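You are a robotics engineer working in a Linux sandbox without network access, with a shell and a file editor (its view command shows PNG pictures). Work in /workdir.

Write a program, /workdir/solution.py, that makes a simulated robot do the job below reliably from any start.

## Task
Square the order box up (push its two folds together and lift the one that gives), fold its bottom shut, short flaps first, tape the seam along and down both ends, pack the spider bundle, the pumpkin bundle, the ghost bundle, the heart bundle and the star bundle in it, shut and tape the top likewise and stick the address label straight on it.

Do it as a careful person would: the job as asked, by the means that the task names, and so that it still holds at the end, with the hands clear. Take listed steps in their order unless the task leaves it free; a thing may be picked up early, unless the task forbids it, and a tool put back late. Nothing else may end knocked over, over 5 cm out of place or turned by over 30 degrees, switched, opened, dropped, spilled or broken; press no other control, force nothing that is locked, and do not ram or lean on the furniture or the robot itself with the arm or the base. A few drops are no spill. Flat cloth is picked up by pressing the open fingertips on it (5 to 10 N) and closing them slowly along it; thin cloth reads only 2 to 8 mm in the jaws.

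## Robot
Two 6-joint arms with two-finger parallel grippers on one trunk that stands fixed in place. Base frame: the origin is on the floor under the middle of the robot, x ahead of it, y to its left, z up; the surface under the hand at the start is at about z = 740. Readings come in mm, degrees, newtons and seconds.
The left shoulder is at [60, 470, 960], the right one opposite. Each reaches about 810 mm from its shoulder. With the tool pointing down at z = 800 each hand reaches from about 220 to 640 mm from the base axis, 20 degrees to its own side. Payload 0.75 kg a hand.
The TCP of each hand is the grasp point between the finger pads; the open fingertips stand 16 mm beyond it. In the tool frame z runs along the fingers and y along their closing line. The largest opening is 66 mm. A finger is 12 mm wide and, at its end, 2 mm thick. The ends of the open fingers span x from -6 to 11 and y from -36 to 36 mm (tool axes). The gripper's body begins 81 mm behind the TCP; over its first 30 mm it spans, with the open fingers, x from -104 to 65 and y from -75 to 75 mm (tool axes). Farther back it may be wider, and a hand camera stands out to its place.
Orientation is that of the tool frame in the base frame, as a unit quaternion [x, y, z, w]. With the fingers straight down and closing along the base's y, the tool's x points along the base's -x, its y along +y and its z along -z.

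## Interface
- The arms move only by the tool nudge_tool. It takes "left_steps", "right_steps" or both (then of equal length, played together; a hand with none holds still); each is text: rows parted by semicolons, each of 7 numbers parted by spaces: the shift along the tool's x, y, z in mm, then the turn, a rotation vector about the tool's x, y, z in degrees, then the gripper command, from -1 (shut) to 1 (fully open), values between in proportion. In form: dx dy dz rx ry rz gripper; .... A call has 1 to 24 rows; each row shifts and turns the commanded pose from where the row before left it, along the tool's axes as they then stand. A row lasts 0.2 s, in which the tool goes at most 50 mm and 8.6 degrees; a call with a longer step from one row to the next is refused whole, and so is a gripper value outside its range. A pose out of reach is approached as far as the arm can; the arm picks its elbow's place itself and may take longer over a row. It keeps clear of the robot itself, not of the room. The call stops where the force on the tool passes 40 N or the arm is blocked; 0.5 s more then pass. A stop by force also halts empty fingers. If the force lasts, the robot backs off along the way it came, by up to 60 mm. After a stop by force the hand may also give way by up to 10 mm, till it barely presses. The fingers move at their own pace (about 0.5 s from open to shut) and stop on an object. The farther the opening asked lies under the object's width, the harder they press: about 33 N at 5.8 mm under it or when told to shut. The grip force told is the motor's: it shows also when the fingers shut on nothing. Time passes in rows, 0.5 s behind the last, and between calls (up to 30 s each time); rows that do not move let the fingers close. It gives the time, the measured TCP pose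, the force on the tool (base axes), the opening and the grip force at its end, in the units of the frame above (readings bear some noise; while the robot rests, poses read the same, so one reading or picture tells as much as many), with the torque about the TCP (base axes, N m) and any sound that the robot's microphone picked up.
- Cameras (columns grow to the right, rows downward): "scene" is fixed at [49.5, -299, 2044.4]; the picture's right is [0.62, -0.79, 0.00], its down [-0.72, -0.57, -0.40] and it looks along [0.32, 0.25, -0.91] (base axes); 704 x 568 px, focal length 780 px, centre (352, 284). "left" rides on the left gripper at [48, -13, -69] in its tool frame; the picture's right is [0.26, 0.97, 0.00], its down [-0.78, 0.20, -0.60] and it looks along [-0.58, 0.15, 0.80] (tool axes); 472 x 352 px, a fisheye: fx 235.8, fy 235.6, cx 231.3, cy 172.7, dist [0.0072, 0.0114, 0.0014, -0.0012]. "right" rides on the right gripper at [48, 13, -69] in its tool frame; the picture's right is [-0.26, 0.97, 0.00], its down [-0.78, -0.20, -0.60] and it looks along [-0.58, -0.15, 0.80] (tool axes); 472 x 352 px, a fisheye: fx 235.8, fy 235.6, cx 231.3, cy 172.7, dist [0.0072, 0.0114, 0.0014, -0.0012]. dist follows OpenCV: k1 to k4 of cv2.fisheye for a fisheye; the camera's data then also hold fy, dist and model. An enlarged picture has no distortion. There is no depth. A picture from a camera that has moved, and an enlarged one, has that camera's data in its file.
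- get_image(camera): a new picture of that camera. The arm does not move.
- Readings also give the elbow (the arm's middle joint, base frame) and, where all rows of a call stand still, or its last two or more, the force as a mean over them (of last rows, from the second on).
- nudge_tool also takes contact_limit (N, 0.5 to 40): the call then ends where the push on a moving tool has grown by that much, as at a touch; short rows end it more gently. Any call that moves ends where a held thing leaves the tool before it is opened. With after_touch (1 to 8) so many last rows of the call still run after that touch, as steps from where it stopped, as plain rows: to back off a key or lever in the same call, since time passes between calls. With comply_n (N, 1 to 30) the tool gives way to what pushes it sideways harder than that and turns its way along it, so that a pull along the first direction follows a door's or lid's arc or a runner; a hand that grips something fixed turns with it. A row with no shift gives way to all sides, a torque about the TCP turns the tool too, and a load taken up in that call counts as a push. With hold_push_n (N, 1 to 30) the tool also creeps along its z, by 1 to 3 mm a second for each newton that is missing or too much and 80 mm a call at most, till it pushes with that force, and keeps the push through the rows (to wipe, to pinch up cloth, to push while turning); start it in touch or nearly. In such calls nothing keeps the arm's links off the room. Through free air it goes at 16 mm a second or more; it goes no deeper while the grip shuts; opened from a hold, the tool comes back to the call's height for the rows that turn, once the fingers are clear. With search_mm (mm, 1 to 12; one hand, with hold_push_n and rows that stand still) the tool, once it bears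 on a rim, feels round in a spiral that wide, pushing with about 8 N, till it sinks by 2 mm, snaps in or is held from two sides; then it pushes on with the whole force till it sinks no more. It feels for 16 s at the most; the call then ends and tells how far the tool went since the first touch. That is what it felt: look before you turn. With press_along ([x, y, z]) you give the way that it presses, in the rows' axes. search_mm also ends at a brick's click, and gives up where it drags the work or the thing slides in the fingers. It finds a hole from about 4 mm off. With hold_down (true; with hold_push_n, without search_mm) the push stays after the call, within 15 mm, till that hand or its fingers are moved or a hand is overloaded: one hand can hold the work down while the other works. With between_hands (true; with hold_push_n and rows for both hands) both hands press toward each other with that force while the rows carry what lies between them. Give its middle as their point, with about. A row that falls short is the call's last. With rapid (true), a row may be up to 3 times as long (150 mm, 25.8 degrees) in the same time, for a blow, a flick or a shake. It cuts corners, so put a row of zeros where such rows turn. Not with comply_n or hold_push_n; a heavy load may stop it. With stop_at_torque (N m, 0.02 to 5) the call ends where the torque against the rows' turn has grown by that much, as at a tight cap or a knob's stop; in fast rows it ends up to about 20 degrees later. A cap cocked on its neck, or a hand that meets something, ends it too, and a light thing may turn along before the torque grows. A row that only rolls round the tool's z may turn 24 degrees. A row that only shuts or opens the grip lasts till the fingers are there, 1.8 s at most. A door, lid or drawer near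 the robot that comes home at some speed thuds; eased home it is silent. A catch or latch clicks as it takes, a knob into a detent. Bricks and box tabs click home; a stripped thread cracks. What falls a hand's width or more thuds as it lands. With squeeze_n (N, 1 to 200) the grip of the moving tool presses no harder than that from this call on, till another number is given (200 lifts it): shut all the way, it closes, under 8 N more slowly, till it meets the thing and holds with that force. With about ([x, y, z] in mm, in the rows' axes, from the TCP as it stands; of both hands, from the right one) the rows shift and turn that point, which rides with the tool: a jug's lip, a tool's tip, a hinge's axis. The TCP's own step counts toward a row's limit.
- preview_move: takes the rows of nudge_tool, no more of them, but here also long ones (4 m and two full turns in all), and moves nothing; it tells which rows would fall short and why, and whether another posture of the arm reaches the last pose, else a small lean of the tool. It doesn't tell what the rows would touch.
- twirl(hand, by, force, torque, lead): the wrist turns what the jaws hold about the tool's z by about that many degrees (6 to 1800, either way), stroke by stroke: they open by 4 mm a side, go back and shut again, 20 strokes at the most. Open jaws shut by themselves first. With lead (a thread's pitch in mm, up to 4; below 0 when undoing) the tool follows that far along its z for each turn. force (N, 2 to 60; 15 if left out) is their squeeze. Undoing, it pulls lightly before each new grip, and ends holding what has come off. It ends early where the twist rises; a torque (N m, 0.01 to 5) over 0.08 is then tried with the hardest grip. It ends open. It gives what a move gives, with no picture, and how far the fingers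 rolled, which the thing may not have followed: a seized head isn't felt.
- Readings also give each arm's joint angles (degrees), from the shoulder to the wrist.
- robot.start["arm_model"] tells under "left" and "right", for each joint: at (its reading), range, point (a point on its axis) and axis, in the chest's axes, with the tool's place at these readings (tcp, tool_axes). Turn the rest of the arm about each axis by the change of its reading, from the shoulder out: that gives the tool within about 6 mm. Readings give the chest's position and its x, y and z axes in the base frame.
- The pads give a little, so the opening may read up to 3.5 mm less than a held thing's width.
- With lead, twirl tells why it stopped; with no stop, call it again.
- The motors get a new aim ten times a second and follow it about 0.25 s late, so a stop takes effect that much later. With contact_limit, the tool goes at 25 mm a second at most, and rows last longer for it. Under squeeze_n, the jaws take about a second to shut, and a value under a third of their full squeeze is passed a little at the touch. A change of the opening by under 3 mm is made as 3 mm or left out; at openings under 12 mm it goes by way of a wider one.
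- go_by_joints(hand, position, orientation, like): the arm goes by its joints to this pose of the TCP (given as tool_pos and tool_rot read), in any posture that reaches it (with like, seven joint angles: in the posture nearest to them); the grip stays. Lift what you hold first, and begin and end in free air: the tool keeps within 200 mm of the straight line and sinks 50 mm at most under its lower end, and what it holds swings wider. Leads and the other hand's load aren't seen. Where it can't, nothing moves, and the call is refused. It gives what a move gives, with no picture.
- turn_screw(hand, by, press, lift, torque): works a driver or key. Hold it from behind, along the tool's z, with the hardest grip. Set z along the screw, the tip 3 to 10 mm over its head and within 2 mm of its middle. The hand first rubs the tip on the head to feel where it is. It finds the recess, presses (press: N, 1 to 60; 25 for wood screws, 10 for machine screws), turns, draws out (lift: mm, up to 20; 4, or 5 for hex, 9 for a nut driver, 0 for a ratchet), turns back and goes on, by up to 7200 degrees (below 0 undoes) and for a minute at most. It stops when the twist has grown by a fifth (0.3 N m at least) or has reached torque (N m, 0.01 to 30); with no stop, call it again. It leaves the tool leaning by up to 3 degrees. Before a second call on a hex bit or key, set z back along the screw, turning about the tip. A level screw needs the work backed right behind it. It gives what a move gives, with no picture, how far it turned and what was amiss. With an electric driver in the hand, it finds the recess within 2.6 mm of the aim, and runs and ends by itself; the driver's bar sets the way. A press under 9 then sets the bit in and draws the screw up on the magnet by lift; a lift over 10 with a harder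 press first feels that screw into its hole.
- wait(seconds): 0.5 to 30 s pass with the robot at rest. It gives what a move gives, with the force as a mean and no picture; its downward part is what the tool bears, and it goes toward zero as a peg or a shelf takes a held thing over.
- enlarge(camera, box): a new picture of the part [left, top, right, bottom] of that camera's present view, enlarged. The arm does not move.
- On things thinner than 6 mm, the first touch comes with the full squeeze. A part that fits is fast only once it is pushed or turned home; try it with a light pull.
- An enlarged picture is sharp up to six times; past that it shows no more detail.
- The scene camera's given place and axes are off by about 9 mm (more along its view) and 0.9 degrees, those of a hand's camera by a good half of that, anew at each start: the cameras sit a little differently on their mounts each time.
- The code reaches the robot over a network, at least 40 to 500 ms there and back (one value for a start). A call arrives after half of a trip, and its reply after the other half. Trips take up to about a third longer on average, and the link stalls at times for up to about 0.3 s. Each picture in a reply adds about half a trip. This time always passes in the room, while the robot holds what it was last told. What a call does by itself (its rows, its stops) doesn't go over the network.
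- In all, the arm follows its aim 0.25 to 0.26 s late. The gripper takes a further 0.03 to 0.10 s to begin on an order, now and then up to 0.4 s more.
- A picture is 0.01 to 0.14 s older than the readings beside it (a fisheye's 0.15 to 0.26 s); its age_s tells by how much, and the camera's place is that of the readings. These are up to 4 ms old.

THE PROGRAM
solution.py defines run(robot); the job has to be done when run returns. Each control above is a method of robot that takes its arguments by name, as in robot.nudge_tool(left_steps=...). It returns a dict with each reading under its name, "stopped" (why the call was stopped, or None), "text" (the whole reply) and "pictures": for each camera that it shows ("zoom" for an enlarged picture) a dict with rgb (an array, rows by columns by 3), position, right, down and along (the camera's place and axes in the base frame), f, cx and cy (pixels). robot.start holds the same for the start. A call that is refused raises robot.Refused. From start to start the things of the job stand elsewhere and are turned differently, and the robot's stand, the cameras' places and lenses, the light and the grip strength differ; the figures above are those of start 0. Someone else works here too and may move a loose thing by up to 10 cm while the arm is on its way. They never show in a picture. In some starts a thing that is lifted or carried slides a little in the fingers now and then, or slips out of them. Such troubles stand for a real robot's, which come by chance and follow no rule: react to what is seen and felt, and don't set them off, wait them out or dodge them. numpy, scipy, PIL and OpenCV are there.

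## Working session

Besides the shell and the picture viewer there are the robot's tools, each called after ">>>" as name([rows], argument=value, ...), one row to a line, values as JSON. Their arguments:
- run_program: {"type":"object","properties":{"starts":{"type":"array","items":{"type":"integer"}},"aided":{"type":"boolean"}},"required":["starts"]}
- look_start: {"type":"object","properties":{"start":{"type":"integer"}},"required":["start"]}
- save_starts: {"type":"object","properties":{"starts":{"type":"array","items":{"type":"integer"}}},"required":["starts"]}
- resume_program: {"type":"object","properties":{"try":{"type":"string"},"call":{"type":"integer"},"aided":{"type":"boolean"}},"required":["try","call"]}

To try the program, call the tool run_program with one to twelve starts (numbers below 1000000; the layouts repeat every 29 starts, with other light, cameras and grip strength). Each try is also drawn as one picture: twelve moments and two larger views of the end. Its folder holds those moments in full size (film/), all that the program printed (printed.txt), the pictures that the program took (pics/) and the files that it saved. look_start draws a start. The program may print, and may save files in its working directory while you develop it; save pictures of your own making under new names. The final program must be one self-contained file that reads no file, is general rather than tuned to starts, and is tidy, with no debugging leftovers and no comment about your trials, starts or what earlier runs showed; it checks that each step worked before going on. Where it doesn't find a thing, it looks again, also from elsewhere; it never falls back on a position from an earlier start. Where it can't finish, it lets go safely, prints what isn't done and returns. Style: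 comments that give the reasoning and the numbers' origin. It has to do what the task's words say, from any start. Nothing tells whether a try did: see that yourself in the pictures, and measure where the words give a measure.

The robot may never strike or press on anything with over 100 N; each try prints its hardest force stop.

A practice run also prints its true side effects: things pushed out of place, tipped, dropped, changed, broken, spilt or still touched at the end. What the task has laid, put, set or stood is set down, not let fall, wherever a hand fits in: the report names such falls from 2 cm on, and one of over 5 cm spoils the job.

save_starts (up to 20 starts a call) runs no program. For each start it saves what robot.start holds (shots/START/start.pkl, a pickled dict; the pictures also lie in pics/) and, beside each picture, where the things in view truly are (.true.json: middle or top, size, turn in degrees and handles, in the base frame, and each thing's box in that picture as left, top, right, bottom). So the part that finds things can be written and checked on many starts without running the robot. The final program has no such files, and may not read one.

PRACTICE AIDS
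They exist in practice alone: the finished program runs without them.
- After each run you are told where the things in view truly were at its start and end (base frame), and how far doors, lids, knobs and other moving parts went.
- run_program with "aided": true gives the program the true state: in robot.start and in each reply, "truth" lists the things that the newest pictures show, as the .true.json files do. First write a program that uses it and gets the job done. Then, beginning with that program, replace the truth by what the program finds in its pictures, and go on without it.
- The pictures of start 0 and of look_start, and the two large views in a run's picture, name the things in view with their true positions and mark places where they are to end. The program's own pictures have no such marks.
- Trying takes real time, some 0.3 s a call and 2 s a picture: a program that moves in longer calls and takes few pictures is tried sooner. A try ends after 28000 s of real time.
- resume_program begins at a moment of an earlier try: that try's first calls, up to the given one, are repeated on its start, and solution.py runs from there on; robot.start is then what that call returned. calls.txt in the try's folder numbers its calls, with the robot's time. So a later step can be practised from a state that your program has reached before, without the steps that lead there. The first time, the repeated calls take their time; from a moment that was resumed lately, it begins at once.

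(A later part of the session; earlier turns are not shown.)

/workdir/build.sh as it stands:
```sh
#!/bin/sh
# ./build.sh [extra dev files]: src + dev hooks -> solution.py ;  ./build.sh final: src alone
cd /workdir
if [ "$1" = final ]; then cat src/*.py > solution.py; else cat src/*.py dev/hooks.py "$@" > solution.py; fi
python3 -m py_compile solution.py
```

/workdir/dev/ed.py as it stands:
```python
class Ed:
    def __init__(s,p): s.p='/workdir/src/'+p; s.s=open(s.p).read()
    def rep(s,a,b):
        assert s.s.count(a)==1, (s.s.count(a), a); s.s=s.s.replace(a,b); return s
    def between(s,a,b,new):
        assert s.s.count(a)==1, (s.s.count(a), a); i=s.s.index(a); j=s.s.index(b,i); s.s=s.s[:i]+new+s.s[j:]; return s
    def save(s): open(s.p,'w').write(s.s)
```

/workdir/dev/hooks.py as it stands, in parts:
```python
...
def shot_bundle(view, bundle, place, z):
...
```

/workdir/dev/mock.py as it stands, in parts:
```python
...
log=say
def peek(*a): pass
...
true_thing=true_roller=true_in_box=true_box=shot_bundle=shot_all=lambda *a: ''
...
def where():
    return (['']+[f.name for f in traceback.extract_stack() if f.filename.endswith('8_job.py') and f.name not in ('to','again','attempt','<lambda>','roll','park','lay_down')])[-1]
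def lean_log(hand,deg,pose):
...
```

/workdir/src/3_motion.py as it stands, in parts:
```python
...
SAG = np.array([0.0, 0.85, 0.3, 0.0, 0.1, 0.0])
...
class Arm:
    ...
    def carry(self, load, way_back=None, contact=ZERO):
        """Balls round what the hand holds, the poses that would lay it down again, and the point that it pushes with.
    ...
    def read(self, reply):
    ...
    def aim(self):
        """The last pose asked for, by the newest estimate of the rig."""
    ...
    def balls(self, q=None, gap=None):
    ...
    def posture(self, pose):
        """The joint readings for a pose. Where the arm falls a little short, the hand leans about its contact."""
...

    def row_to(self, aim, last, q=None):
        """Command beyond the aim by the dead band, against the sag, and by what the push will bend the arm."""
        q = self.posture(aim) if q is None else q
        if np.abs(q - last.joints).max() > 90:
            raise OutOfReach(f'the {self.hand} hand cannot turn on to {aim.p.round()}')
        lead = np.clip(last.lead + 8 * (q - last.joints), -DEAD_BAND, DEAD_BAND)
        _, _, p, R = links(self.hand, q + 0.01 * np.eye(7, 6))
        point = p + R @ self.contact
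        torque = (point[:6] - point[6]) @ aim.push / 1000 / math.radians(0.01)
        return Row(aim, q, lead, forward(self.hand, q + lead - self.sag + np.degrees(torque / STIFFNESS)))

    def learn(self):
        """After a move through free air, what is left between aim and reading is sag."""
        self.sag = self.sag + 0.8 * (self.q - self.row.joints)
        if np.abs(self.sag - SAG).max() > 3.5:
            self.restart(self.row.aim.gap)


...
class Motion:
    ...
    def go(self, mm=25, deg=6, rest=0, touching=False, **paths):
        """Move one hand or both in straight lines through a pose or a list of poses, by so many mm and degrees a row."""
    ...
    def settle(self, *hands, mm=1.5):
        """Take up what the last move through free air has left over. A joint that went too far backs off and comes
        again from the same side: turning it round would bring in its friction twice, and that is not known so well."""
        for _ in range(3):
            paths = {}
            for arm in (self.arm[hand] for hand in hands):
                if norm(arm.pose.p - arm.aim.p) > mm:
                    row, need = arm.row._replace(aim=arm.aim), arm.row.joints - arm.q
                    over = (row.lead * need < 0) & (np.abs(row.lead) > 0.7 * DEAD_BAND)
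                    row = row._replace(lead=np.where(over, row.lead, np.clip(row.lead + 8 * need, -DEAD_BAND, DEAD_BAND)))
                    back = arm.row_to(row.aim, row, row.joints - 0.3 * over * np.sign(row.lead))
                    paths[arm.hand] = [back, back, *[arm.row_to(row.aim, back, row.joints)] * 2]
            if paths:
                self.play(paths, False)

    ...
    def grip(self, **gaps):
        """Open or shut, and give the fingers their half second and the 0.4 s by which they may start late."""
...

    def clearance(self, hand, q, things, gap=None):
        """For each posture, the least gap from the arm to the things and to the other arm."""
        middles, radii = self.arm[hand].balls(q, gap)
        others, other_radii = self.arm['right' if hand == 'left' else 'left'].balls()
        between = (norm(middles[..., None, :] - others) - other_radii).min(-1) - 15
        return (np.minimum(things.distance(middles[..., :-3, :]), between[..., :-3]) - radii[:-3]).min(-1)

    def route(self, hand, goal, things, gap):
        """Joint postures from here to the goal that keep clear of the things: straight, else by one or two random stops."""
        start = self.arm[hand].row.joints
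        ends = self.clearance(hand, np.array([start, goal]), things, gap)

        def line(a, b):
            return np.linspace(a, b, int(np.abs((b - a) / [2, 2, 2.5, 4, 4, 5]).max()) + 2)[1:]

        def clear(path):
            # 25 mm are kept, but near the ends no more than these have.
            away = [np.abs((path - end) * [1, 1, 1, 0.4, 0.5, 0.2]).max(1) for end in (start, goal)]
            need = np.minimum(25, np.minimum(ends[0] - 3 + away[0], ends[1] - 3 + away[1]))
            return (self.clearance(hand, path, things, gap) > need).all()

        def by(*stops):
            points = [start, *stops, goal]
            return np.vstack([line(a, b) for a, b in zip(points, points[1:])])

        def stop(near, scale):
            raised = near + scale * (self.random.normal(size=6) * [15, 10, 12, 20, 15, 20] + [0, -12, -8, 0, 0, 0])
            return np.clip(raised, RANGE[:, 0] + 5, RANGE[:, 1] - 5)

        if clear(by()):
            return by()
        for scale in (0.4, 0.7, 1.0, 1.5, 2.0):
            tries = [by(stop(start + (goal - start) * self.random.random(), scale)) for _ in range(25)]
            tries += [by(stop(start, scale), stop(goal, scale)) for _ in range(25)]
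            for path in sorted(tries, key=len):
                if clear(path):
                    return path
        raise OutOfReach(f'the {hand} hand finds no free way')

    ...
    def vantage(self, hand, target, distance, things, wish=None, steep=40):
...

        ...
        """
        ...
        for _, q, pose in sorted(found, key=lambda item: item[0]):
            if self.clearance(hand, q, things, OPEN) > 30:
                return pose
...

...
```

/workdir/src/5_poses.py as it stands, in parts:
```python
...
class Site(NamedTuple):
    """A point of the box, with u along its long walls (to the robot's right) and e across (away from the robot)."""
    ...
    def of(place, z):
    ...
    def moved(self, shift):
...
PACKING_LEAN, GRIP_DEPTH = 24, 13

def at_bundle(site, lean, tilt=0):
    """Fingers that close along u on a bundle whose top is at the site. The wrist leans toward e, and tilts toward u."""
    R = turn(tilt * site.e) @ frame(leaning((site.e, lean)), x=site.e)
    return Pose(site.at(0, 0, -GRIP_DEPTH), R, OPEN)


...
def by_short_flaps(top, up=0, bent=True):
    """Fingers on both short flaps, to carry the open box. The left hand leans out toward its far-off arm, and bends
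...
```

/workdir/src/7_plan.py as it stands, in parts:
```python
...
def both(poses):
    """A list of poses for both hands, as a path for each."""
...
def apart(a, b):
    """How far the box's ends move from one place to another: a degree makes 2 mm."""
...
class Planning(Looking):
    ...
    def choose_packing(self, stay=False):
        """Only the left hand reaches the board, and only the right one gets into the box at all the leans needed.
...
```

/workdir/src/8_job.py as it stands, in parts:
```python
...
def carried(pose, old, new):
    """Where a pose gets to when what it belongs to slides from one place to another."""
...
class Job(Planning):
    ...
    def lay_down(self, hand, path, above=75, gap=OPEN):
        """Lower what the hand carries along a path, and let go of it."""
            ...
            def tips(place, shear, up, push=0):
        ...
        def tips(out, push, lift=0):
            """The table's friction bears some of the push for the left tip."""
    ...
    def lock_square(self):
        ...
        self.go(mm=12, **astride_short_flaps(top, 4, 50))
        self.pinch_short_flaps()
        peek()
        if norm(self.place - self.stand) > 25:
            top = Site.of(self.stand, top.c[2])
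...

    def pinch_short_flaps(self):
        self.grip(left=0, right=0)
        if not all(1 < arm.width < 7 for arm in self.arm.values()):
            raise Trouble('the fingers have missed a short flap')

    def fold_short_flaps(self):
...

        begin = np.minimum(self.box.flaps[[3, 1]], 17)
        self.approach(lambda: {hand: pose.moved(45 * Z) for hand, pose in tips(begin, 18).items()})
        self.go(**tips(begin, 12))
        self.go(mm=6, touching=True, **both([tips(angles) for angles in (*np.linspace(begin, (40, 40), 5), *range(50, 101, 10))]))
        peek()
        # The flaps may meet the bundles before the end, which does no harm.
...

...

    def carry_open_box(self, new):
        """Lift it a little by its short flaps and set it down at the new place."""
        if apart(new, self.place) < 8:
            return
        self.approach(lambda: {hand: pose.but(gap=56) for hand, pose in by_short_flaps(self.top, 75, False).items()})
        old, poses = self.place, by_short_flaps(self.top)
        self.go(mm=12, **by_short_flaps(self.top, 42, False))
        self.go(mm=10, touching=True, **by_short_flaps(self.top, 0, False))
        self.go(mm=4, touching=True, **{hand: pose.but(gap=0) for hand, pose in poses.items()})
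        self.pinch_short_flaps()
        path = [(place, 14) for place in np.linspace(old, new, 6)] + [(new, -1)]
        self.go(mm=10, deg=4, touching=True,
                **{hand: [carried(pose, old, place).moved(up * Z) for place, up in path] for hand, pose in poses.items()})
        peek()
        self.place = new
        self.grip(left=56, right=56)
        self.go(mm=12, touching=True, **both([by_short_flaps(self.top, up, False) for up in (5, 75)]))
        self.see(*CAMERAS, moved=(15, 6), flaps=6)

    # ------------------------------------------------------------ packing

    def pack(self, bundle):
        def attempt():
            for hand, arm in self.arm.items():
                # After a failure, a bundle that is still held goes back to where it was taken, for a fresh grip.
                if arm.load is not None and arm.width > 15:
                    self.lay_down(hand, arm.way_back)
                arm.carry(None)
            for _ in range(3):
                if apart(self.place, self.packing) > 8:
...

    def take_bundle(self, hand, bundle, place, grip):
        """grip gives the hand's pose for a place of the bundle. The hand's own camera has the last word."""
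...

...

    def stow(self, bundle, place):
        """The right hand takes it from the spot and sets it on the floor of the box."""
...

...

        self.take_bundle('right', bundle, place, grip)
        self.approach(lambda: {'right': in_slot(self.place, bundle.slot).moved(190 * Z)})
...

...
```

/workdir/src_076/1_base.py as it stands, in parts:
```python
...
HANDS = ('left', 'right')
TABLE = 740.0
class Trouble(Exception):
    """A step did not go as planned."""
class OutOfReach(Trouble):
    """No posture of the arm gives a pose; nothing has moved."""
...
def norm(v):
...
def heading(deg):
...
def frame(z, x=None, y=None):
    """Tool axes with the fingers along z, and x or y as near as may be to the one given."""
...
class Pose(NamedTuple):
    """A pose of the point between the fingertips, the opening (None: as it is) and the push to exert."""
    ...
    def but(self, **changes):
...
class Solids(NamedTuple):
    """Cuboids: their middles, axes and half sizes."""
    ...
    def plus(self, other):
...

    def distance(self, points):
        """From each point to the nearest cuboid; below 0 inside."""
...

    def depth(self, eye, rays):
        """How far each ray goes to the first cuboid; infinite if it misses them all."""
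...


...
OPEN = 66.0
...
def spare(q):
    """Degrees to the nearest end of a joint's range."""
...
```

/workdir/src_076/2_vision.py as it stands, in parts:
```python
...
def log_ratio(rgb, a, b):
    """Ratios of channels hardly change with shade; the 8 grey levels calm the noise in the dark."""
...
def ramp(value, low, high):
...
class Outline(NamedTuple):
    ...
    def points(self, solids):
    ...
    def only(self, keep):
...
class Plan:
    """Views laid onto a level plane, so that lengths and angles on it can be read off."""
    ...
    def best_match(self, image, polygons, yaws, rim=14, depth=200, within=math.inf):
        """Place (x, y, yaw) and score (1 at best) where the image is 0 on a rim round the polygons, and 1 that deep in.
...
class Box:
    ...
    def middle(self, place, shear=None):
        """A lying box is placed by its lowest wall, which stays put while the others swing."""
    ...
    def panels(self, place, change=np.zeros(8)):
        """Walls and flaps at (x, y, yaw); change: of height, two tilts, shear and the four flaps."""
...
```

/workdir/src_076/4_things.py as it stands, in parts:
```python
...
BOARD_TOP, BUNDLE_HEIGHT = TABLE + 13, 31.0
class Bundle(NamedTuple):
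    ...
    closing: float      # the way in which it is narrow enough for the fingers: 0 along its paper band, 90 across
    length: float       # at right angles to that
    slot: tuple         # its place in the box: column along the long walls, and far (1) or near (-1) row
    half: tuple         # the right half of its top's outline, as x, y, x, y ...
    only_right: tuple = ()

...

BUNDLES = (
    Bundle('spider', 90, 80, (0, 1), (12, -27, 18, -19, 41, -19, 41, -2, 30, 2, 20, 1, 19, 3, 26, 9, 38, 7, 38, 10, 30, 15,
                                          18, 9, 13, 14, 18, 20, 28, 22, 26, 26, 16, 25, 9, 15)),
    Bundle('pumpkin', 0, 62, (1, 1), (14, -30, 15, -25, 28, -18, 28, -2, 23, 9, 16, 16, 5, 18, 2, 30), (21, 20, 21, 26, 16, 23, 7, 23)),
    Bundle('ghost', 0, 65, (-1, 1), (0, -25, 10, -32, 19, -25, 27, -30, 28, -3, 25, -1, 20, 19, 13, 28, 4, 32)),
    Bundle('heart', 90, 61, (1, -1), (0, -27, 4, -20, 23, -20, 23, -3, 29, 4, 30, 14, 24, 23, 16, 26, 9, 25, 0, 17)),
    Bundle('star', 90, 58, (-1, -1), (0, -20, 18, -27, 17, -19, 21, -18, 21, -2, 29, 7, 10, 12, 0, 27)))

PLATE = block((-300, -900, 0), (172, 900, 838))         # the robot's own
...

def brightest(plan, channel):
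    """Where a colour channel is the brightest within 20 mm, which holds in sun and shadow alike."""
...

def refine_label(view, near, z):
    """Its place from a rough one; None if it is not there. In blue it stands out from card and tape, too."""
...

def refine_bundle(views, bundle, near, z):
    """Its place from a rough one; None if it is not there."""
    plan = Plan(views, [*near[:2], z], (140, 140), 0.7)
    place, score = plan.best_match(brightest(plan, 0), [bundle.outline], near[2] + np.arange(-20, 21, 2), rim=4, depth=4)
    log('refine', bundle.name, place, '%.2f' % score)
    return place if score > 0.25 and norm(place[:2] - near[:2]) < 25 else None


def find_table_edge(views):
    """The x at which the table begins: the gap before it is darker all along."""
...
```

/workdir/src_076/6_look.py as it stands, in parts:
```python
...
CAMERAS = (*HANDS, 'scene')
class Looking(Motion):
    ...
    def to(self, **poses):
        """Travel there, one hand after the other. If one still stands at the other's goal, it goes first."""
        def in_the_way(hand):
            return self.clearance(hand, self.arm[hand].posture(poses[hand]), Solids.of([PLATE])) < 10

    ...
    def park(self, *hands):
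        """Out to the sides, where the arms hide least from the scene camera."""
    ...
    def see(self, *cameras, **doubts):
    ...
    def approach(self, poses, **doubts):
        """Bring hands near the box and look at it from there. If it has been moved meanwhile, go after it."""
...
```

View /workdir/v/a.png

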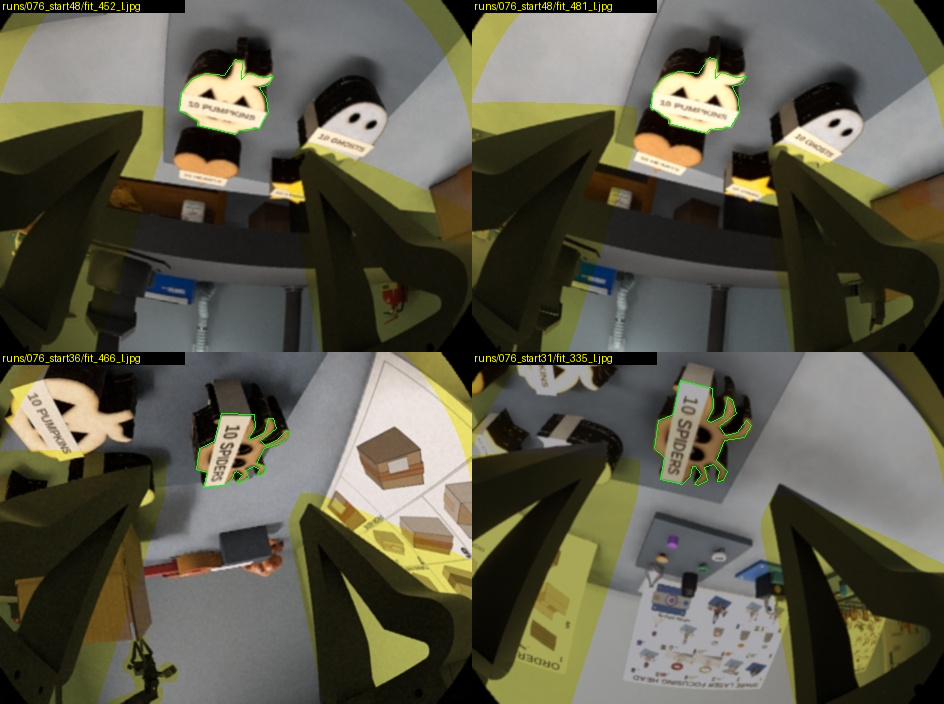

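```bash
cd /workdir && cp -r src src_077 && echo "DEV['times']=3" > dev/s.py && cat > /tmp/e1.py <<'EOF'
exec(open('/workdir/dev/ed.py').read())
Ed('1_base.py').between("    def distance(self, points):","    def depth(self",'''    def distances(self, points):
        """From each point to each cuboid, which counts along the last axis; below 0 inside."""
        out = np.abs((points.reshape(-1, 3) - self.middle[:, None]) @ self.axes) - self.half[:, None]
        return (norm(np.maximum(out, 0)) + np.minimum(out.max(-1), 0)).T.reshape(*points.shape[:-1], -1)

    def distance(self, points):
        return self.distances(points).min(-1)

''').save()
e=Ed('3_motion.py')
e.between("    def learn(self):","        if np.abs(self.sag - SAG)",'''    def learn(self):
        """After a move through free air, what is left between aim and reading is sag. Over 10 N, something is in the way."""
        lag = self.pose.p - self.aim.p
        if self.force @ lag < 10 * norm(lag):
            self.sag = self.sag + 0.8 * (self.q - self.row.joints)
''')
e.between("    def clearance(self, hand","    def route(",'''    def clearances(self, hand, q, things, gap=None):
        """For each posture, the gaps from the arm to each of the things and, last, to the other arm."""
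        middles, radii = self.arm[hand].balls(q, gap)
        others, other_radii = self.arm['right' if hand == 'left' else 'left'].balls()
        between = (norm(middles[..., None, :] - others) - other_radii).min(-1, keepdims=True) - 15
        return (np.concatenate([things.distances(middles), between], axis=-1) - radii[:, None])[..., :-3, :].min(-2)

''')
e.rep("ends = self.clearance(hand, np.array([start, goal]), things, gap)","ends = self.clearances(hand, np.array([start, goal]), things, gap)")
e.between("        def clear(path):","        def by(",'''        def clear(path, margin):
            """The margin is kept to each thing, but near the ends no more than these have to it."""
            away = [np.abs((path - end) * [1, 1, 1, 0.4, 0.5, 0.2]).max(1, keepdims=True) for end in (start, goal)]
            need = np.minimum(margin, np.minimum(ends[0] - 3 + away[0], ends[1] - 3 + away[1]))
            return (self.clearances(hand, path, things, gap) > need).all()

''')
e.between("        if clear(by()):","        raise OutOfReach(f'the {hand} hand finds no free way')",'''        if clear(by(), 25):
            return by()
        for scale, margin in ((0.4, 25), (0.7, 25), (1, 25), (1.5, 25), (0.5, 12), (1, 12), (2, 12), (0.7, 3), (1.5, 3)):
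            tries = [by(stop(start + (goal - start) * self.random.random(), scale)) for _ in range(25)]
            tries += [by(stop(start, scale), stop(goal, scale)) for _ in range(25)]
            for path in sorted(tries, key=len):
                if clear(path, margin):
                    if margin < 25: log('  margin', margin)
                    return path
''')
e.rep("if self.clearance(hand, q, things, OPEN) > 30:","if self.clearances(hand, q, things, OPEN).min() > 30:")
e.save()
Ed('6_look.py').rep("return self.clearance(hand, self.arm[hand].posture(poses[hand]), Solids.of([PLATE])) < 10","return self.clearances(hand, self.arm[hand].posture(poses[hand]), Solids.of([PLATE]))[-1] < 10").save()

e=Ed('4_things.py')
e.rep("    length: float       # at right angles to that\n","    length: float       # at right angles to that\n    flat: float         # how far off its middle, across the band, its sides are parallel\n")
e.rep("Bundle('spider', 90, 80, (0, 1), (12, -27, 18, -19, 41, -19, 41, -2, 30, 2, 20, 1, 19, 3, 26, 9, 38, 7, 38, 10, 30, 15,\n                                          18,","Bundle('spider', 90, 80, 0, (0, 1), (12, -27, 18, -19, 41, -19, 41, -2, 30, 2, 20, 1, 19, 3, 26, 9, 38, 7, 38, 10, 30, 15,\n                                         18,")
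e.rep("Bundle('pumpkin', 0, 62, (1, 1)","Bundle('pumpkin', 0, 62, -8, (1, 1)").rep("Bundle('ghost', 0, 65, (-1, 1)","Bundle('ghost', 0, 65, -8, (-1, 1)")
e.rep("Bundle('heart', 90, 61, (1","Bundle('heart', 90, 61, 0, (1").rep("Bundle('star', 90, 58, (-1","Bundle('star', 90, 58, 0, (-1")
e.between("def brightest(plan, channel):","def refine_label",'''def brightest(plan, channel, low=0.45, high=0.9):
    """Where a colour channel is the brightest within 20 mm, which holds in sun and shadow alike."""
    value = np.nan_to_num(plan.rgb[..., channel])
    near = np.ones((int(40 / plan.mm),) * 2, np.uint8)
    return ramp(value / (cv2.dilate(cv2.GaussianBlur(value, (0, 0), 2 / plan.mm), near) + 5), low, high)


def bundle_like(plan):
    """On the dark board, the tops are the brightest. The table is as bright as they are; there it is their warm
    colour that tells, and their black sides."""
    if plan.origin[2] > TABLE + BUNDLE_HEIGHT + 8:
        return brightest(plan, 0)
    return brightest(plan, 0, 0.3, 0.7) * (0.3 + 0.7 * ramp(log_ratio(plan.rgb, 0, 2), 0.02, 0.14))


''')
e.between("def refine_bundle(","def find_table_edge",'''def refine_bundle(views, bundle, near, z):
    """Its place from a rough one; None if it is not there. A match scores 0.3 or more, all else 0.24 or less."""
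    plan = Plan(views, [*near[:2], z], (190, 190), 0.7)
    place, score = plan.best_match(bundle_like(plan), [bundle.outline], near[2] + np.arange(-20, 21, 2), rim=4, depth=4, within=40)
    log('refine', bundle.name, place, '%.2f' % score)
    return place if score > 0.26 else None


''')
e.save()

e=Ed('5_poses.py')
e.rep('''def at_bundle(site, lean, tilt=0):
    """Fingers that close along u on a bundle whose top is at the site. The wrist leans toward e, and tilts toward u."""''','''def at_bundle(site, lean, tilt=0, depth=GRIP_DEPTH):
    """Fingers that close along u on a bundle whose top is at the site. The wrist leans toward e, and tilts toward u."""''')
e.rep("return Pose(site.at(0, 0, -GRIP_DEPTH), R, OPEN)","return Pose(site.at(0, 0, -depth), R, OPEN)")
e.save()

e=Ed('8_job.py')
e.rep('''        self.approach(lambda: {hand: pose.moved(45 * Z) for hand, pose in tips(begin, 18).items()})
        self.go(**tips(begin, 12))
        self.go(mm=6, touching=True, **both([tips(angles) for angles in (*np.linspace(begin, (40, 40), 5), *range(50, 101, 10))]))
''','''        # The tips come down well outside the flaps, whose lean is known to 10 degrees only.
        self.approach(lambda: {hand: pose.moved(45 * Z) for hand, pose in tips(begin, 32).items()})
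        self.go(**tips(begin, 30))
        self.settle(*HANDS, mm=4)
        self.go(mm=6, touching=True, **both([tips(angles) for angles in (*np.linspace(begin, (40, 40), 5), *range(50, 101, 10))]))
''')
e.between("    def carry_open_box(self, new):","    # ------------------------------------------------------------ packing",'''    def carry_open_box(self, new):
        """Lift it a little by its short flaps and set it down at the new place. From where one hand does not get
        to its flap, the other one drags it nearer first."""
        for _ in range(3):
            if apart(new, self.place) < 10:
                return
            hands = [hand for hand, pose in by_short_flaps(self.top, 60, False).items() if self.arm[hand].gets_to(pose)] or HANDS

            def at_flaps(up, bent=False, gap=None):
                return {hand: pose.but(gap=gap) for hand, pose in by_short_flaps(self.top, up, bent).items() if hand in hands}

            self.approach(lambda: at_flaps(60, gap=56))
            self.go(mm=12, **at_flaps(42))
            self.go(mm=10, touching=True, **at_flaps(0))
            old, poses = self.place, at_flaps(0, True, 0)
            self.go(mm=4, touching=True, **poses)
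            self.pinch_short_flaps(*hands)
            end, lift = (new, 14) if len(hands) == 2 else (np.r_[new[:2], old[2]], 2)
            path = [(place, lift) for place in np.linspace(old, end, 6)] + [(end, -1)]
            self.go(mm=10, deg=4, touching=True,
                    **{hand: [carried(pose, old, place).moved(up * Z) for place, up in path] for hand, pose in poses.items()})
            peek()
            self.place = end
            self.grip(**dict.fromkeys(hands, 56))
            for up in (5, 60):
                self.go(mm=12, touching=True, **at_flaps(up))
            self.see(*CAMERAS, moved=(15, 6) if len(hands) == 2 else (60, 30), flaps=6)

''')
e.rep('''    def pinch_short_flaps(self):
        self.grip(left=0, right=0)
        if not all(1 < arm.width < 7 for arm in self.arm.values()):''','''    def pinch_short_flaps(self, *hands):
        self.grip(**dict.fromkeys(hands, 0))
        if not all(1 < self.arm[hand].width < 7 for hand in hands):''')
e.rep("        self.pinch_short_flaps()\n        peek()\n        if norm(self.place","        self.pinch_short_flaps(*HANDS)\n        peek()\n        if norm(self.place")
e.rep('''            for _ in range(3):
                if apart(self.place, self.packing) > 8:
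                    self.packing, self.spot = self.choose_packing(stay=True)
                    self.carry_open_box(self.packing)
''','''            if apart(self.place, self.packing) > 14:
                self.packing, self.spot = self.choose_packing(stay=True)
                self.carry_open_box(self.packing)
''')
e.between("    def take_bundle(self","    def stow(self",'''    def take_bundle(self, hand, bundle, place, z, grip):
        """grip gives the hand's pose for a place of the bundle, whose top is at z. The hand's own camera has the last word."""
        arm = self.arm[hand]
        for _ in range(3):
            expected, pose = place, grip(place)
            self.to(**{hand: pose.moved(-80 * pose.R[:, 2])})
            view = self.view(hand)
            place = refine_bundle([view], bundle, expected, z)
            log('seen', bundle.name, place, true_thing(bundle.name + ' bundle'))
            if place is None:
                raise Trouble(f'the {bundle.name} bundle is not where it was')
            shot_bundle(view, bundle, place, z)
            if norm(place[:2] - expected[:2]) < 20:
                break
        pose = grip(place)
        self.go(mm=15, **{hand: pose.moved(-35 * pose.R[:, 2])})
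        self.settle(hand, mm=2)
        self.go(mm=8, **{hand: pose})
        self.settle(hand, mm=3)
        if self.lag(hand) > 7:
            raise Trouble(f'a finger has landed on the {bundle.name} bundle')
        self.grip(**{hand: 0})
        # Their widths are 43 to 54 mm.
        if arm.width < 35:
            raise Trouble(f'the fingers have missed the {bundle.name} bundle')
        arm.carry(np.array([[0, 0, 3, 42.0]]), [pose])
        self.go(mm=15, **{hand: arm.aim.moved(70 * Z)})
        log('held', arm.width, true_thing(bundle.name + ' bundle'))
        if arm.width < 35:
            raise Trouble(f'the {bundle.name} bundle has slipped out')

    def hand_over(self, bundle, place, z):
        """The left hand brings a bundle to the spot, leaning as far as its reach asks for. Gives its place there.
        So far out it is less exact than the right one, so it takes the bundle deeper, and where its sides are parallel."""
        things = Solids.of([PLATE]).plus(self.box.panels(self.place))

        def at(place, z, flip, lean, tilt, depth):
            site = Site.of(place + [0, 0, bundle.closing + flip], z)
            return at_bundle(site, lean, tilt, depth).moved(bundle.flat * heading(place[2] + 90))

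        def poses(place, flip, lean, tilt, turned):
            """Taking it from there, and leaving it."""
            depth = 19 - abs(tilt) / 5
            return (at(place, z, flip, lean, tilt, depth),
                    at(self.spot + [0, 0, turned - bundle.closing], TABLE + BUNDLE_HEIGHT - 1, flip, lean, 0, depth))

        def worth(flip, lean, tilt, turned):
            """A tilt takes up some of the opening, which has only 11 mm to spare."""
            taking, leaving = poses(place, flip, lean, tilt, turned)
            ease = self.ease([('left', pose) for pose in (taking, taking.moved(70 * Z), leaving)], things)
            return min(ease, 9) - abs(tilt) / 5 - abs(lean - PACKING_LEAN) / 20

        way = max(itertools.product((0, 180), (0, 12, 23, 35, 45), range(-25, 26, 5), (0, 180)), key=lambda way: worth(*way))
        log('how', way, worth(*way))
        self.take_bundle('left', bundle, place, z, lambda place: poses(place, *way)[0])
        self.lay_down('left', [poses(place, *way)[1]])
        self.to(left=Pose(np.array([340, 280, 950.0]), frame(-Z, x=Y)))
        return self.spot + [0, 0, way[-1] - bundle.closing]

''')
e.rep("self.take_bundle('right', bundle, place, grip)","self.take_bundle('right', bundle, place, TABLE + BUNDLE_HEIGHT, grip)")
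e.save()
Ed('3_motion.py').rep('''    def row_to(self, aim''','''    def gets_to(self, pose):
        try:
            return self.posture(pose) is not None
        except OutOfReach:
            return False

    def row_to(self, aim''').save()
EOF
python3 /tmp/e1.py && cat dev/mock.py | head -90
```

```text
"""kinematic dry run of the whole job on a layout: reach, leans, clearances"""
exec(open('/workdir/dev/lay.py').read())
import traceback
V=len(sys.argv)>1 and sys.argv[1]=='v'
def say(*a):
    if V: print(*a)
log=say
def peek(*a): pass
shot_=shot
true_thing=true_roller=true_in_box=true_box=shot_bundle=shot_all=lambda *a: ''
notes={}
def where():
    return (['']+[f.name for f in traceback.extract_stack() if f.filename.endswith('8_job.py') and f.name not in ('to','again','attempt','<lambda>','roll','park','lay_down')])[-1]
def lean_log(hand,deg,pose):
    if deg>2: k=(STEP,where(),hand[0],'lean'); notes[k]=max(notes.get(k,0),deg)
def play(self,paths,touching):
    near=self.neighbours(); w=where()
    for rows in zip(*paths.values()):
        for hand,row in zip(paths,rows): a=self.arm[hand]; a.row=row; a.q=row.joints.copy(); a.width=max(row.aim.gap,{'take_gun':22,'hold_flaps':22}.get(w,45 if w in('take_bundle','stow') else 22 if a.load is not None else 3))
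        self.rows+=1
        for hand in paths:
            a=self.arm[hand]; m,r=a.balls(); o,ro=self.arm['left' if hand=='right' else 'right'].balls()
            d=(norm(m[:,None]-o)-ro-r[:,None]).min()
            if d<0: k=(STEP,w,'arms'); notes[k]=min(notes.get(k,0),round(d))
            if d<-10 and V and w=="carry_open_box": D=norm(m[:,None]-o)-ro-r[:,None]; i,j=np.unravel_index(D.argmin(),D.shape); print("ARMS",hand,round(d),i,j,m[i],o[j],a.pose.p,self.arm["left" if hand=="right" else "right"].pose.p)
            if w in ('take_gun','put_gun_back','take_bundle','take_label'): n=Solids.of([PLATE,FAR_SIDE])
            else: n=near
            if a.load is not None and hand=='right' and len(a.load)>1: n=Solids.of([PLATE,FAR_SIDE]).plus(at_place(BOARD.plus(BUNDLE_ZONE),self.board)).plus(at_place(FEEDER.plus(LABEL),self.label)) if w not in ('take_gun','put_gun_back') else n
            d=(n.distance(m[:-5])-r[:-5]).min()
            if d<-3: k=(STEP,w,hand[0],'near'); notes[k]=min(notes.get(k,0),round(d))
Motion.play=play
Motion.call=lambda self,name,**k: {}
Motion.view=lambda self,c,*a,**k: c
Motion.feel_down=lambda self,**p: self.go(**{h:q.moved(-2*Z) for h,q in p.items()})
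Job.look=lambda self,*a,**k: True
Job.see_gun=lambda *a: True
refine=lambda views,solids,like,place: place
refine_label=lambda view,near,z: None if view=='scene' and z==LABEL_HEIGHT else near
refine_bundle=lambda view,bundle,near,z: near
exec(open('/workdir/dev/mock_more.py').read())
for st in map(int,sys.argv[1+V:]):
    shot=shot_; job=layout(st%29); shot=lambda *a: None; notes.clear(); job.rows=0; t=time.time()
    G=json.load(open('/workdir/dev/guns.json'))
    if str(st%29) in G: job.gun=np.array(G[str(st%29)],float)
    job.true_bundles=job.bundles; job.bundles={}
    job.rig.x[:36]=np.random.default_rng(st).normal(size=36)*(2*Rig.ARM_SPREAD)*0.8
    STEP=0; job.park(*HANDS); out=''
    for STEP,(name,step) in list(enumerate(job.steps()))[1:]:
        try: step()
        except Trouble as e: out='FAILED %d %s %s %s'%(STEP,name,e,[f.name for f in traceback.extract_tb(e.__traceback__) if f.filename.endswith('8_job.py')][-2:]); break
    print(st,out,'rows',job.rows,'%.0fs'%(time.time()-t),' '.join('%s=%d'%('/'.join(map(str,k)),v) for k,v in notes.items()),flush=True)
```

```bash
cd /workdir && python3 - <<'EOF'
exec(open('/workdir/dev/ed.py').read())
Ed('8_job.py').rep("            self.approach(lambda: at_flaps(60, gap=56))\n","            self.park(*set(HANDS) - set(hands))\n            self.approach(lambda: at_flaps(60, gap=56))\n").save()
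EOF
sed -i "s/^log=say/def log(*a):\n    if V or a[0]=='  margin': print(STEP,where(),*a)/" dev/mock.py; (timeout 400 python3 dev/mock.py 7 9 1 0 11 26 > /tmp/m1.txt 2>&1 & timeout 400 python3 dev/mock.py 16 19 24 8 3 22 > /tmp/m2.txt 2>&1; wait); cut -c1-260 /tmp/m1.txt /tmp/m2.txt
```

```text
7  rows 3504 16s 4/tape_along/arms=-4 12/tape_along/arms=-5 13/lay_label/arms=-36
9  rows 3688 27s 1/make_room/l/near=-7 4/tape_along/arms=-3 6/carry_open_box/l/lean=6 11/carry_open_box/l/lean=6 12/tape_along/arms=-4 13/lay_label/arms=-31
1  rows 3411 19s 4/tape_along/arms=-13 9/take_bundle/l/near=-53 9/hand_over/l/near=-7 10/take_bundle/l/near=-61 10/hand_over/l/near=-36 12/tape_along/arms=-13 13/lay_label/arms=-30
0  rows 3490 19s 4/tape_along/arms=-3 12/tape_along/arms=-3 13/lay_label/arms=-33
11  rows 3496 20s 4/tape_along/arms=-9 12/tape_right_end/r/near=-6 12/tape_along/arms=-8 12/tape_left_end/r/near=-5 13/lay_label/arms=-30
26  rows 3571 25s 6/carry_open_box/l/lean=4 7/take_bundle/r/lean=3 8/take_bundle/r/lean=3 9/take_bundle/r/lean=3 10/take_bundle/r/lean=3 11/carry_open_box/l/lean=4 13/lay_label/arms=-34
16  rows 3415 23s 4/tape_along/arms=-2 9/take_bundle/l/near=-37 9/hand_over/l/near=-19 10/take_bundle/l/near=-24 10/hand_over/l/near=-13 12/tape_along/arms=-2 13/lay_label/arms=-32
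19  rows 3511 21s 4/tape_along/arms=-4 12/tape_along/arms=-4 13/take_label/r/near=-4 13/lay_label/arms=-30
24  rows 3572 26s 6/carry_open_box/l/lean=3 11/carry_open_box/l/lean=3 13/take_label/r/lean=3 13/lay_label/arms=-29
8  rows 3671 28s 4/hold_flaps/l/lean=4 4/tape_along/l/lean=3 4/tape_along/arms=-9 6/carry_open_box/l/lean=5 11/carry_open_box/l/lean=5 12/tape_along/l/lean=3 12/tape_along/arms=-9 13/lay_label/arms=-23
3  rows 3512 24s 4/tape_along/arms=-2 12/tape_along/arms=-3 13/lay_label/arms=-11
22  rows 3455 24s 4/tape_along/arms=-18 12/tape_along/arms=-18 13/take_label/r/near=-9 13/lay_label/arms=-21
```

```bash
cd /workdir && ./build.sh dev/s.py
```

```text
(no output)
```

>>> run_program(starts=[29,30,31,33,34,36,37,38,40,43,48,53], aided=true)

```text
start 29: the program ran to its end; ended at 1494 s after 831 calls; force stops 0; side effects: none; picture: runs/078_start29/film.png
truly, at the start (base frame, mm): order box middle [457.0, -23.0, 742.0], turned -78.0 degrees; spider bundle middle [563.0, 216.0, 769.0], turned -96.0 degrees; order box inside top [418.0, -32.0, 818.0], turned -78.0 degrees; pumpkin bundle middle [477.0, 272.0, 769.0], turned -96.0 degrees; ghost bundle middle [466.0, 179.0, 769.0], turned -96.0 degrees; heart bundle middle [382.0, 283.0, 769.0], turned -96.0 degrees; star bundle middle [372.0, 189.0, 769.0], turned -96.0 degrees; address label middle [652.0, -268.0, 815.0], turned -90.0 degrees; order box left bottom flap middle [371.0, -6.0, 748.0], turned to 0.0 degrees (shut 90.0, open 0.0); order box front bottom flap middle [375.0, -41.0, 742.0], turned to 0.0 degrees (shut 90.0, open 0.0); order box left wall middle [449.0, 11.0, 748.0], turned to 2.0 degrees (shut 90.0, open 0.0); order box back bottom flap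 middle [407.0, -188.0, 751.0], turned to 0.0 degrees (shut 90.0, open 0.0); order picking board middle [468.0, 226.0, 747.0], turned -96.0 degrees; order box back wall middle [489.0, -170.0, 751.0], turned to 178.0 degrees (shut 90.0, open 0.0); order box left top flap middle [527.0, 28.0, 748.0], turned to 0.0 degrees (shut 90.0, open 0.0); order box front top flap middle [538.0, -5.0, 742.0], turned to 0.0 degrees (shut 90.0, open 0.0)
truly, at the end (base frame, mm): order box middle [447.0, -38.0, 787.0], turned -52.0 degrees; order box inside top [386.0, -85.0, 748.0], turned -52.0 degrees; address label middle [414.0, -60.0, 835.0], turned 38.0 degrees; folded orange t-shirt middle [480.0, -685.0, 771.0], turned -89.0 degrees; folded orange t-shirt middle [490.0, -681.0, 750.0], turned -91.0 degrees; spacer ring middle [535.0, 480.0, 764.0], turned -90.0 degrees; red tape gun middle [445.0, -390.0, 769.0], turned -9.0 degrees; dust cap middle [535.0, 410.0, 760.0], turned -90.0 degrees
truly, parts that move: order box left bottom flap turns from 90 (shut) to 0 (open) degrees: 0 at the start, -39.4 to 140.7 on the way, 89.8 at the end; order box front bottom flap turns from 90 (shut) to 0 (open) degrees: 0 at the start, -1.3 to 90.4 on the way, 90 at the end; order box left wall turns from 90 (shut) to 0 (open) degrees: 2 at the start, 2 to 135 on the way, 89.3 at the end; order box back bottom flap turns from 90 (shut) to 0 (open) degrees: 0 at the start, -6 to 90.4 on the way, 90 at the end; order box back wall turns from 90 (shut) to 0 (open) degrees: 178 at the start, 45 to 178 on the way, 90.7 at the end; order box left top flap turns from 90 (shut) to 0 (open) degrees: 0 at the start, -24.7 to 131.7 on the way, 90 at the end; order box front top flap turns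 from 90 (shut) to 0 (open) degrees: 0 at the start, 0 to 90.3 on the way, 90.3 at the end; order box back top flap turns from 90 (shut) to 0 (open) degrees: 0 at the start, -0.2 to 90.3 on the way, 89.8 at the end
DONE

start 30: the program ran to its end; ended at 1407 s after 825 calls; force stops 0; side effects: star bundle is still touched; picture: runs/078_start30/film.png
truly, at the start (base frame, mm): order box middle [492.0, -20.0, 742.0], turned -96.0 degrees; spider bundle middle [467.0, 208.0, 769.0], turned 92.0 degrees; order box inside top [453.0, -16.0, 818.0], turned -96.0 degrees; pumpkin bundle middle [561.0, 164.0, 769.0], turned 92.0 degrees; ghost bundle middle [558.0, 258.0, 769.0], turned 92.0 degrees; heart bundle middle [656.0, 167.0, 769.0], turned 92.0 degrees; star bundle middle [652.0, 261.0, 769.0], turned 92.0 degrees; address label middle [665.0, -248.0, 815.0], turned -103.0 degrees; order box back bottom flap middle [393.0, -160.0, 751.0], turned to 0.0 degrees (shut 90.0, open 0.0); order box front bottom flap middle [409.0, -11.0, 742.0], turned to 0.0 degrees (shut 90.0, open 0.0); order box back wall middle [476.0, -169.0, 751.0], turned to 178.0 degrees (shut 90.0, open 0.0); order box left bottom flap middle [416.0, 23.0, 748.0], turned to 0.0 degrees (shut 90.0, open 0.0); order box left wall middle [496.0, 15.0, 748.0], turned to 2.0 degrees (shut 90.0, open 0.0); order box back top flap middle [560.0, -178.0, 751.0], turned to 0.0 degrees (shut 90.0, open 0.0); order box front top flap middle [576.0, -29.0, 742.0], turned to 0.0 degrees (shut 90.0, open 0.0); order box left top flap middle [575.0, 7.0, 748.0], turned to 0.0 degrees (shut 90.0, open 0.0)
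truly, at the end (base frame, mm): order box middle [482.0, -180.0, 787.0], turned -98.0 degrees; spider bundle middle [436.0, -170.0, 759.0], turned -11.0 degrees; order box inside top [406.0, -169.0, 748.0], turned -98.0 degrees; pumpkin bundle middle [431.0, -242.0, 762.0], turned 81.0 degrees; ghost bundle middle [454.0, -108.0, 762.0], turned 80.0 degrees; heart bundle middle [366.0, -231.0, 762.0], turned 174.0 degrees; star bundle middle [648.0, 229.0, 775.0], turned 140.0 degrees; address label middle [665.0, -248.0, 815.0], turned -103.0 degrees; order picking board middle [562.0, 211.0, 747.0], turned 92.0 degrees; focus lens middle [650.0, 410.0, 763.0], turned -90.0 degrees; dust cap middle [585.0, 410.0, 760.0], turned -90.0 degrees; air nozzle middle [715.0, 410.0, 775.0], turned -90.0 degrees; lens parts board middle [650.0, 445.0, 751.0], turned -90.0 degrees; seal ring middle [650.0, 480.0, 763.0], turned -90.0 degrees; spacer ring middle [585.0, 480.0, 764.0], turned -90.0 degrees; lens tube middle [715.0, 480.0, 775.0], turned -90.0 degrees
truly, parts that move: order box back bottom flap turns from 90 (shut) to 0 (open) degrees: 0 at the start, -6.4 to 90.6 on the way, 90 at the end; order box front bottom flap turns from 90 (shut) to 0 (open) degrees: 0 at the start, 0 to 90.6 on the way, 90.1 at the end; order box back wall turns from 90 (shut) to 0 (open) degrees: 178 at the start, 45 to 178 on the way, 92.5 at the end; order box left bottom flap turns from 90 (shut) to 0 (open) degrees: 0 at the start, -42.4 to 139.9 on the way, 89.8 at the end; order box left wall turns from 90 (shut) to 0 (open) degrees: 2 at the start, 2 to 135 on the way, 87.5 at the end; order box back top flap turns from 90 (shut) to 0 (open) degrees: 0 at the start, 0 to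 2.8 on the way, 0.3 at the end; order box front top flap turns from 90 (shut) to 0 (open) degrees: 0 at the start, -0.9 to 2.1 on the way, -0.9 at the end; order box left top flap turns from 90 (shut) to 0 (open) degrees: 0 at the start, 0 to 0 on the way, -0 at the end
825 FAILED pack the star bundle Trouble('the fingers have missed the star bundle') [('again', 1764), ('attempt', 2348), ('hand_over', 2438), ('take_bundle', 2408)]
10@760

start 31: the program ran to its end; ended at 2001 s after 1151 calls; force stops 0; side effects: none; picture: runs/078_start31/film.png
truly, at the start (base frame, mm): order box middle [449.0, -92.0, 742.0], turned -102.0 degrees; spider bundle middle [346.0, 327.0, 769.0], turned 8.0 degrees; order box inside top [410.0, -84.0, 818.0], turned -102.0 degrees; pumpkin bundle middle [311.0, 230.0, 769.0], turned 8.0 degrees; ghost bundle middle [404.0, 242.0, 769.0], turned 8.0 degrees; heart bundle middle [323.0, 136.0, 769.0], turned 8.0 degrees; star bundle middle [417.0, 148.0, 769.0], turned 8.0 degrees; address label middle [649.0, -312.0, 815.0], turned -86.0 degrees; order box left bottom flap middle [377.0, -42.0, 748.0], turned to 0.0 degrees (shut 90.0, open 0.0); order box front bottom flap middle [367.0, -75.0, 742.0], turned to 0.0 degrees (shut 90.0, open 0.0); order box left wall middle [456.0, -58.0, 748.0], turned to 2.0 degrees (shut 90.0, open 0.0); order box back bottom flap middle [336.0, -222.0, 751.0], turned to 0.0 degrees (shut 90.0, open 0.0); order box back wall middle [418.0, -239.0, 751.0], turned to 178.0 degrees (shut 90.0, open 0.0); order box left top flap middle [534.0, -74.0, 748.0], turned to 0.0 degrees (shut 90.0, open 0.0); order box front top flap middle [531.0, -109.0, 742.0], turned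 to 0.0 degrees (shut 90.0, open 0.0); order picking board middle [358.0, 233.0, 747.0], turned 8.0 degrees
truly, at the end (base frame, mm): order box middle [446.0, -43.0, 787.0], turned -34.0 degrees; address label middle [649.0, -312.0, 815.0], turned -86.0 degrees; order box left top flap middle [343.0, -66.0, 829.0], turned to 90.0 degrees (shut 90.0, open 0.0); order box back top flap middle [384.0, -140.0, 833.0], turned to 90.0 degrees (shut 90.0, open 0.0); order box back wall middle [362.0, -172.0, 787.0], turned to 90.9 degrees (shut 90.0, open 0.0); order box left wall middle [311.0, -46.0, 787.0], turned to 89.1 degrees (shut 90.0, open 0.0); order box right top flap middle [465.0, -149.0, 829.0], turned to 90.0 degrees (shut 90.0, open 0.0); order box front top flap middle [425.0, -75.0, 833.0], turned to 90.3 degrees (shut 90.0, open 0.0); order picking board middle [358.0, 234.0, 747.0], turned 7.0 degrees; red tape gun middle [491.0, -438.0, 769.0], turned 17.0 degrees; order box right wall middle [497.0, -170.0, 787.0], turned to 89.1 degrees (shut 90.0, open 0.0); order box back bottom flap middle [384.0, -140.0, 742.0], turned to 90.1 degrees (shut 90.0, open 0.0); order box right bottom flap middle [465.0, -149.0, 745.0], turned to 89.8 degrees (shut 90.0, open 0.0); label feeder middle [682.0, -309.0, 777.0], turned -86.0 degrees; dust cap middle [535.0, 360.0, 760.0], turned -90.0 degrees; order leaflet middle [722.0, 24.0, 873.0], turned -99.0 degrees
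truly, parts that move: order box left bottom flap turns from 90 (shut) to 0 (open) degrees: 0 at the start, -40.9 to 140.4 on the way, 89.8 at the end; order box front bottom flap turns from 90 (shut) to 0 (open) degrees: 0 at the start, -0.7 to 90.5 on the way, 90 at the end; order box left wall turns from 90 (shut) to 0 (open) degrees: 2 at the start, 2 to 135 on the way, 89.1 at the end; order box back bottom flap turns from 90 (shut) to 0 (open) degrees: 0 at the start, -6.6 to 90.5 on the way, 90.1 at the end; order box back wall turns from 90 (shut) to 0 (open) degrees: 178 at the start, 45 to 178 on the way, 90.9 at the end; order box left top flap turns from 90 (shut) to 0 (open) degrees: 0 at the start, -25.1 to 131.7 on the way, 90 at the end; order box front top flap turns from 90 (shut) to 0 (open) degrees: 0 at the start, -0.6 to 90.3 on the way, 90.3 at the end; order box back top flap turns from 90 (shut) to 0 (open) degrees: 0 at the start, 0 to 90.3 on the way, 90 at the end
1151 FAILED tape the top Trouble('the tape does not take all along') [('run', 2626), ('tape_seam', 2085)]
12@724

start 33: the program ran to its end; ended at 1611 s after 815 calls; force stops 0; side effects: none; picture: runs/078_start33/film.png
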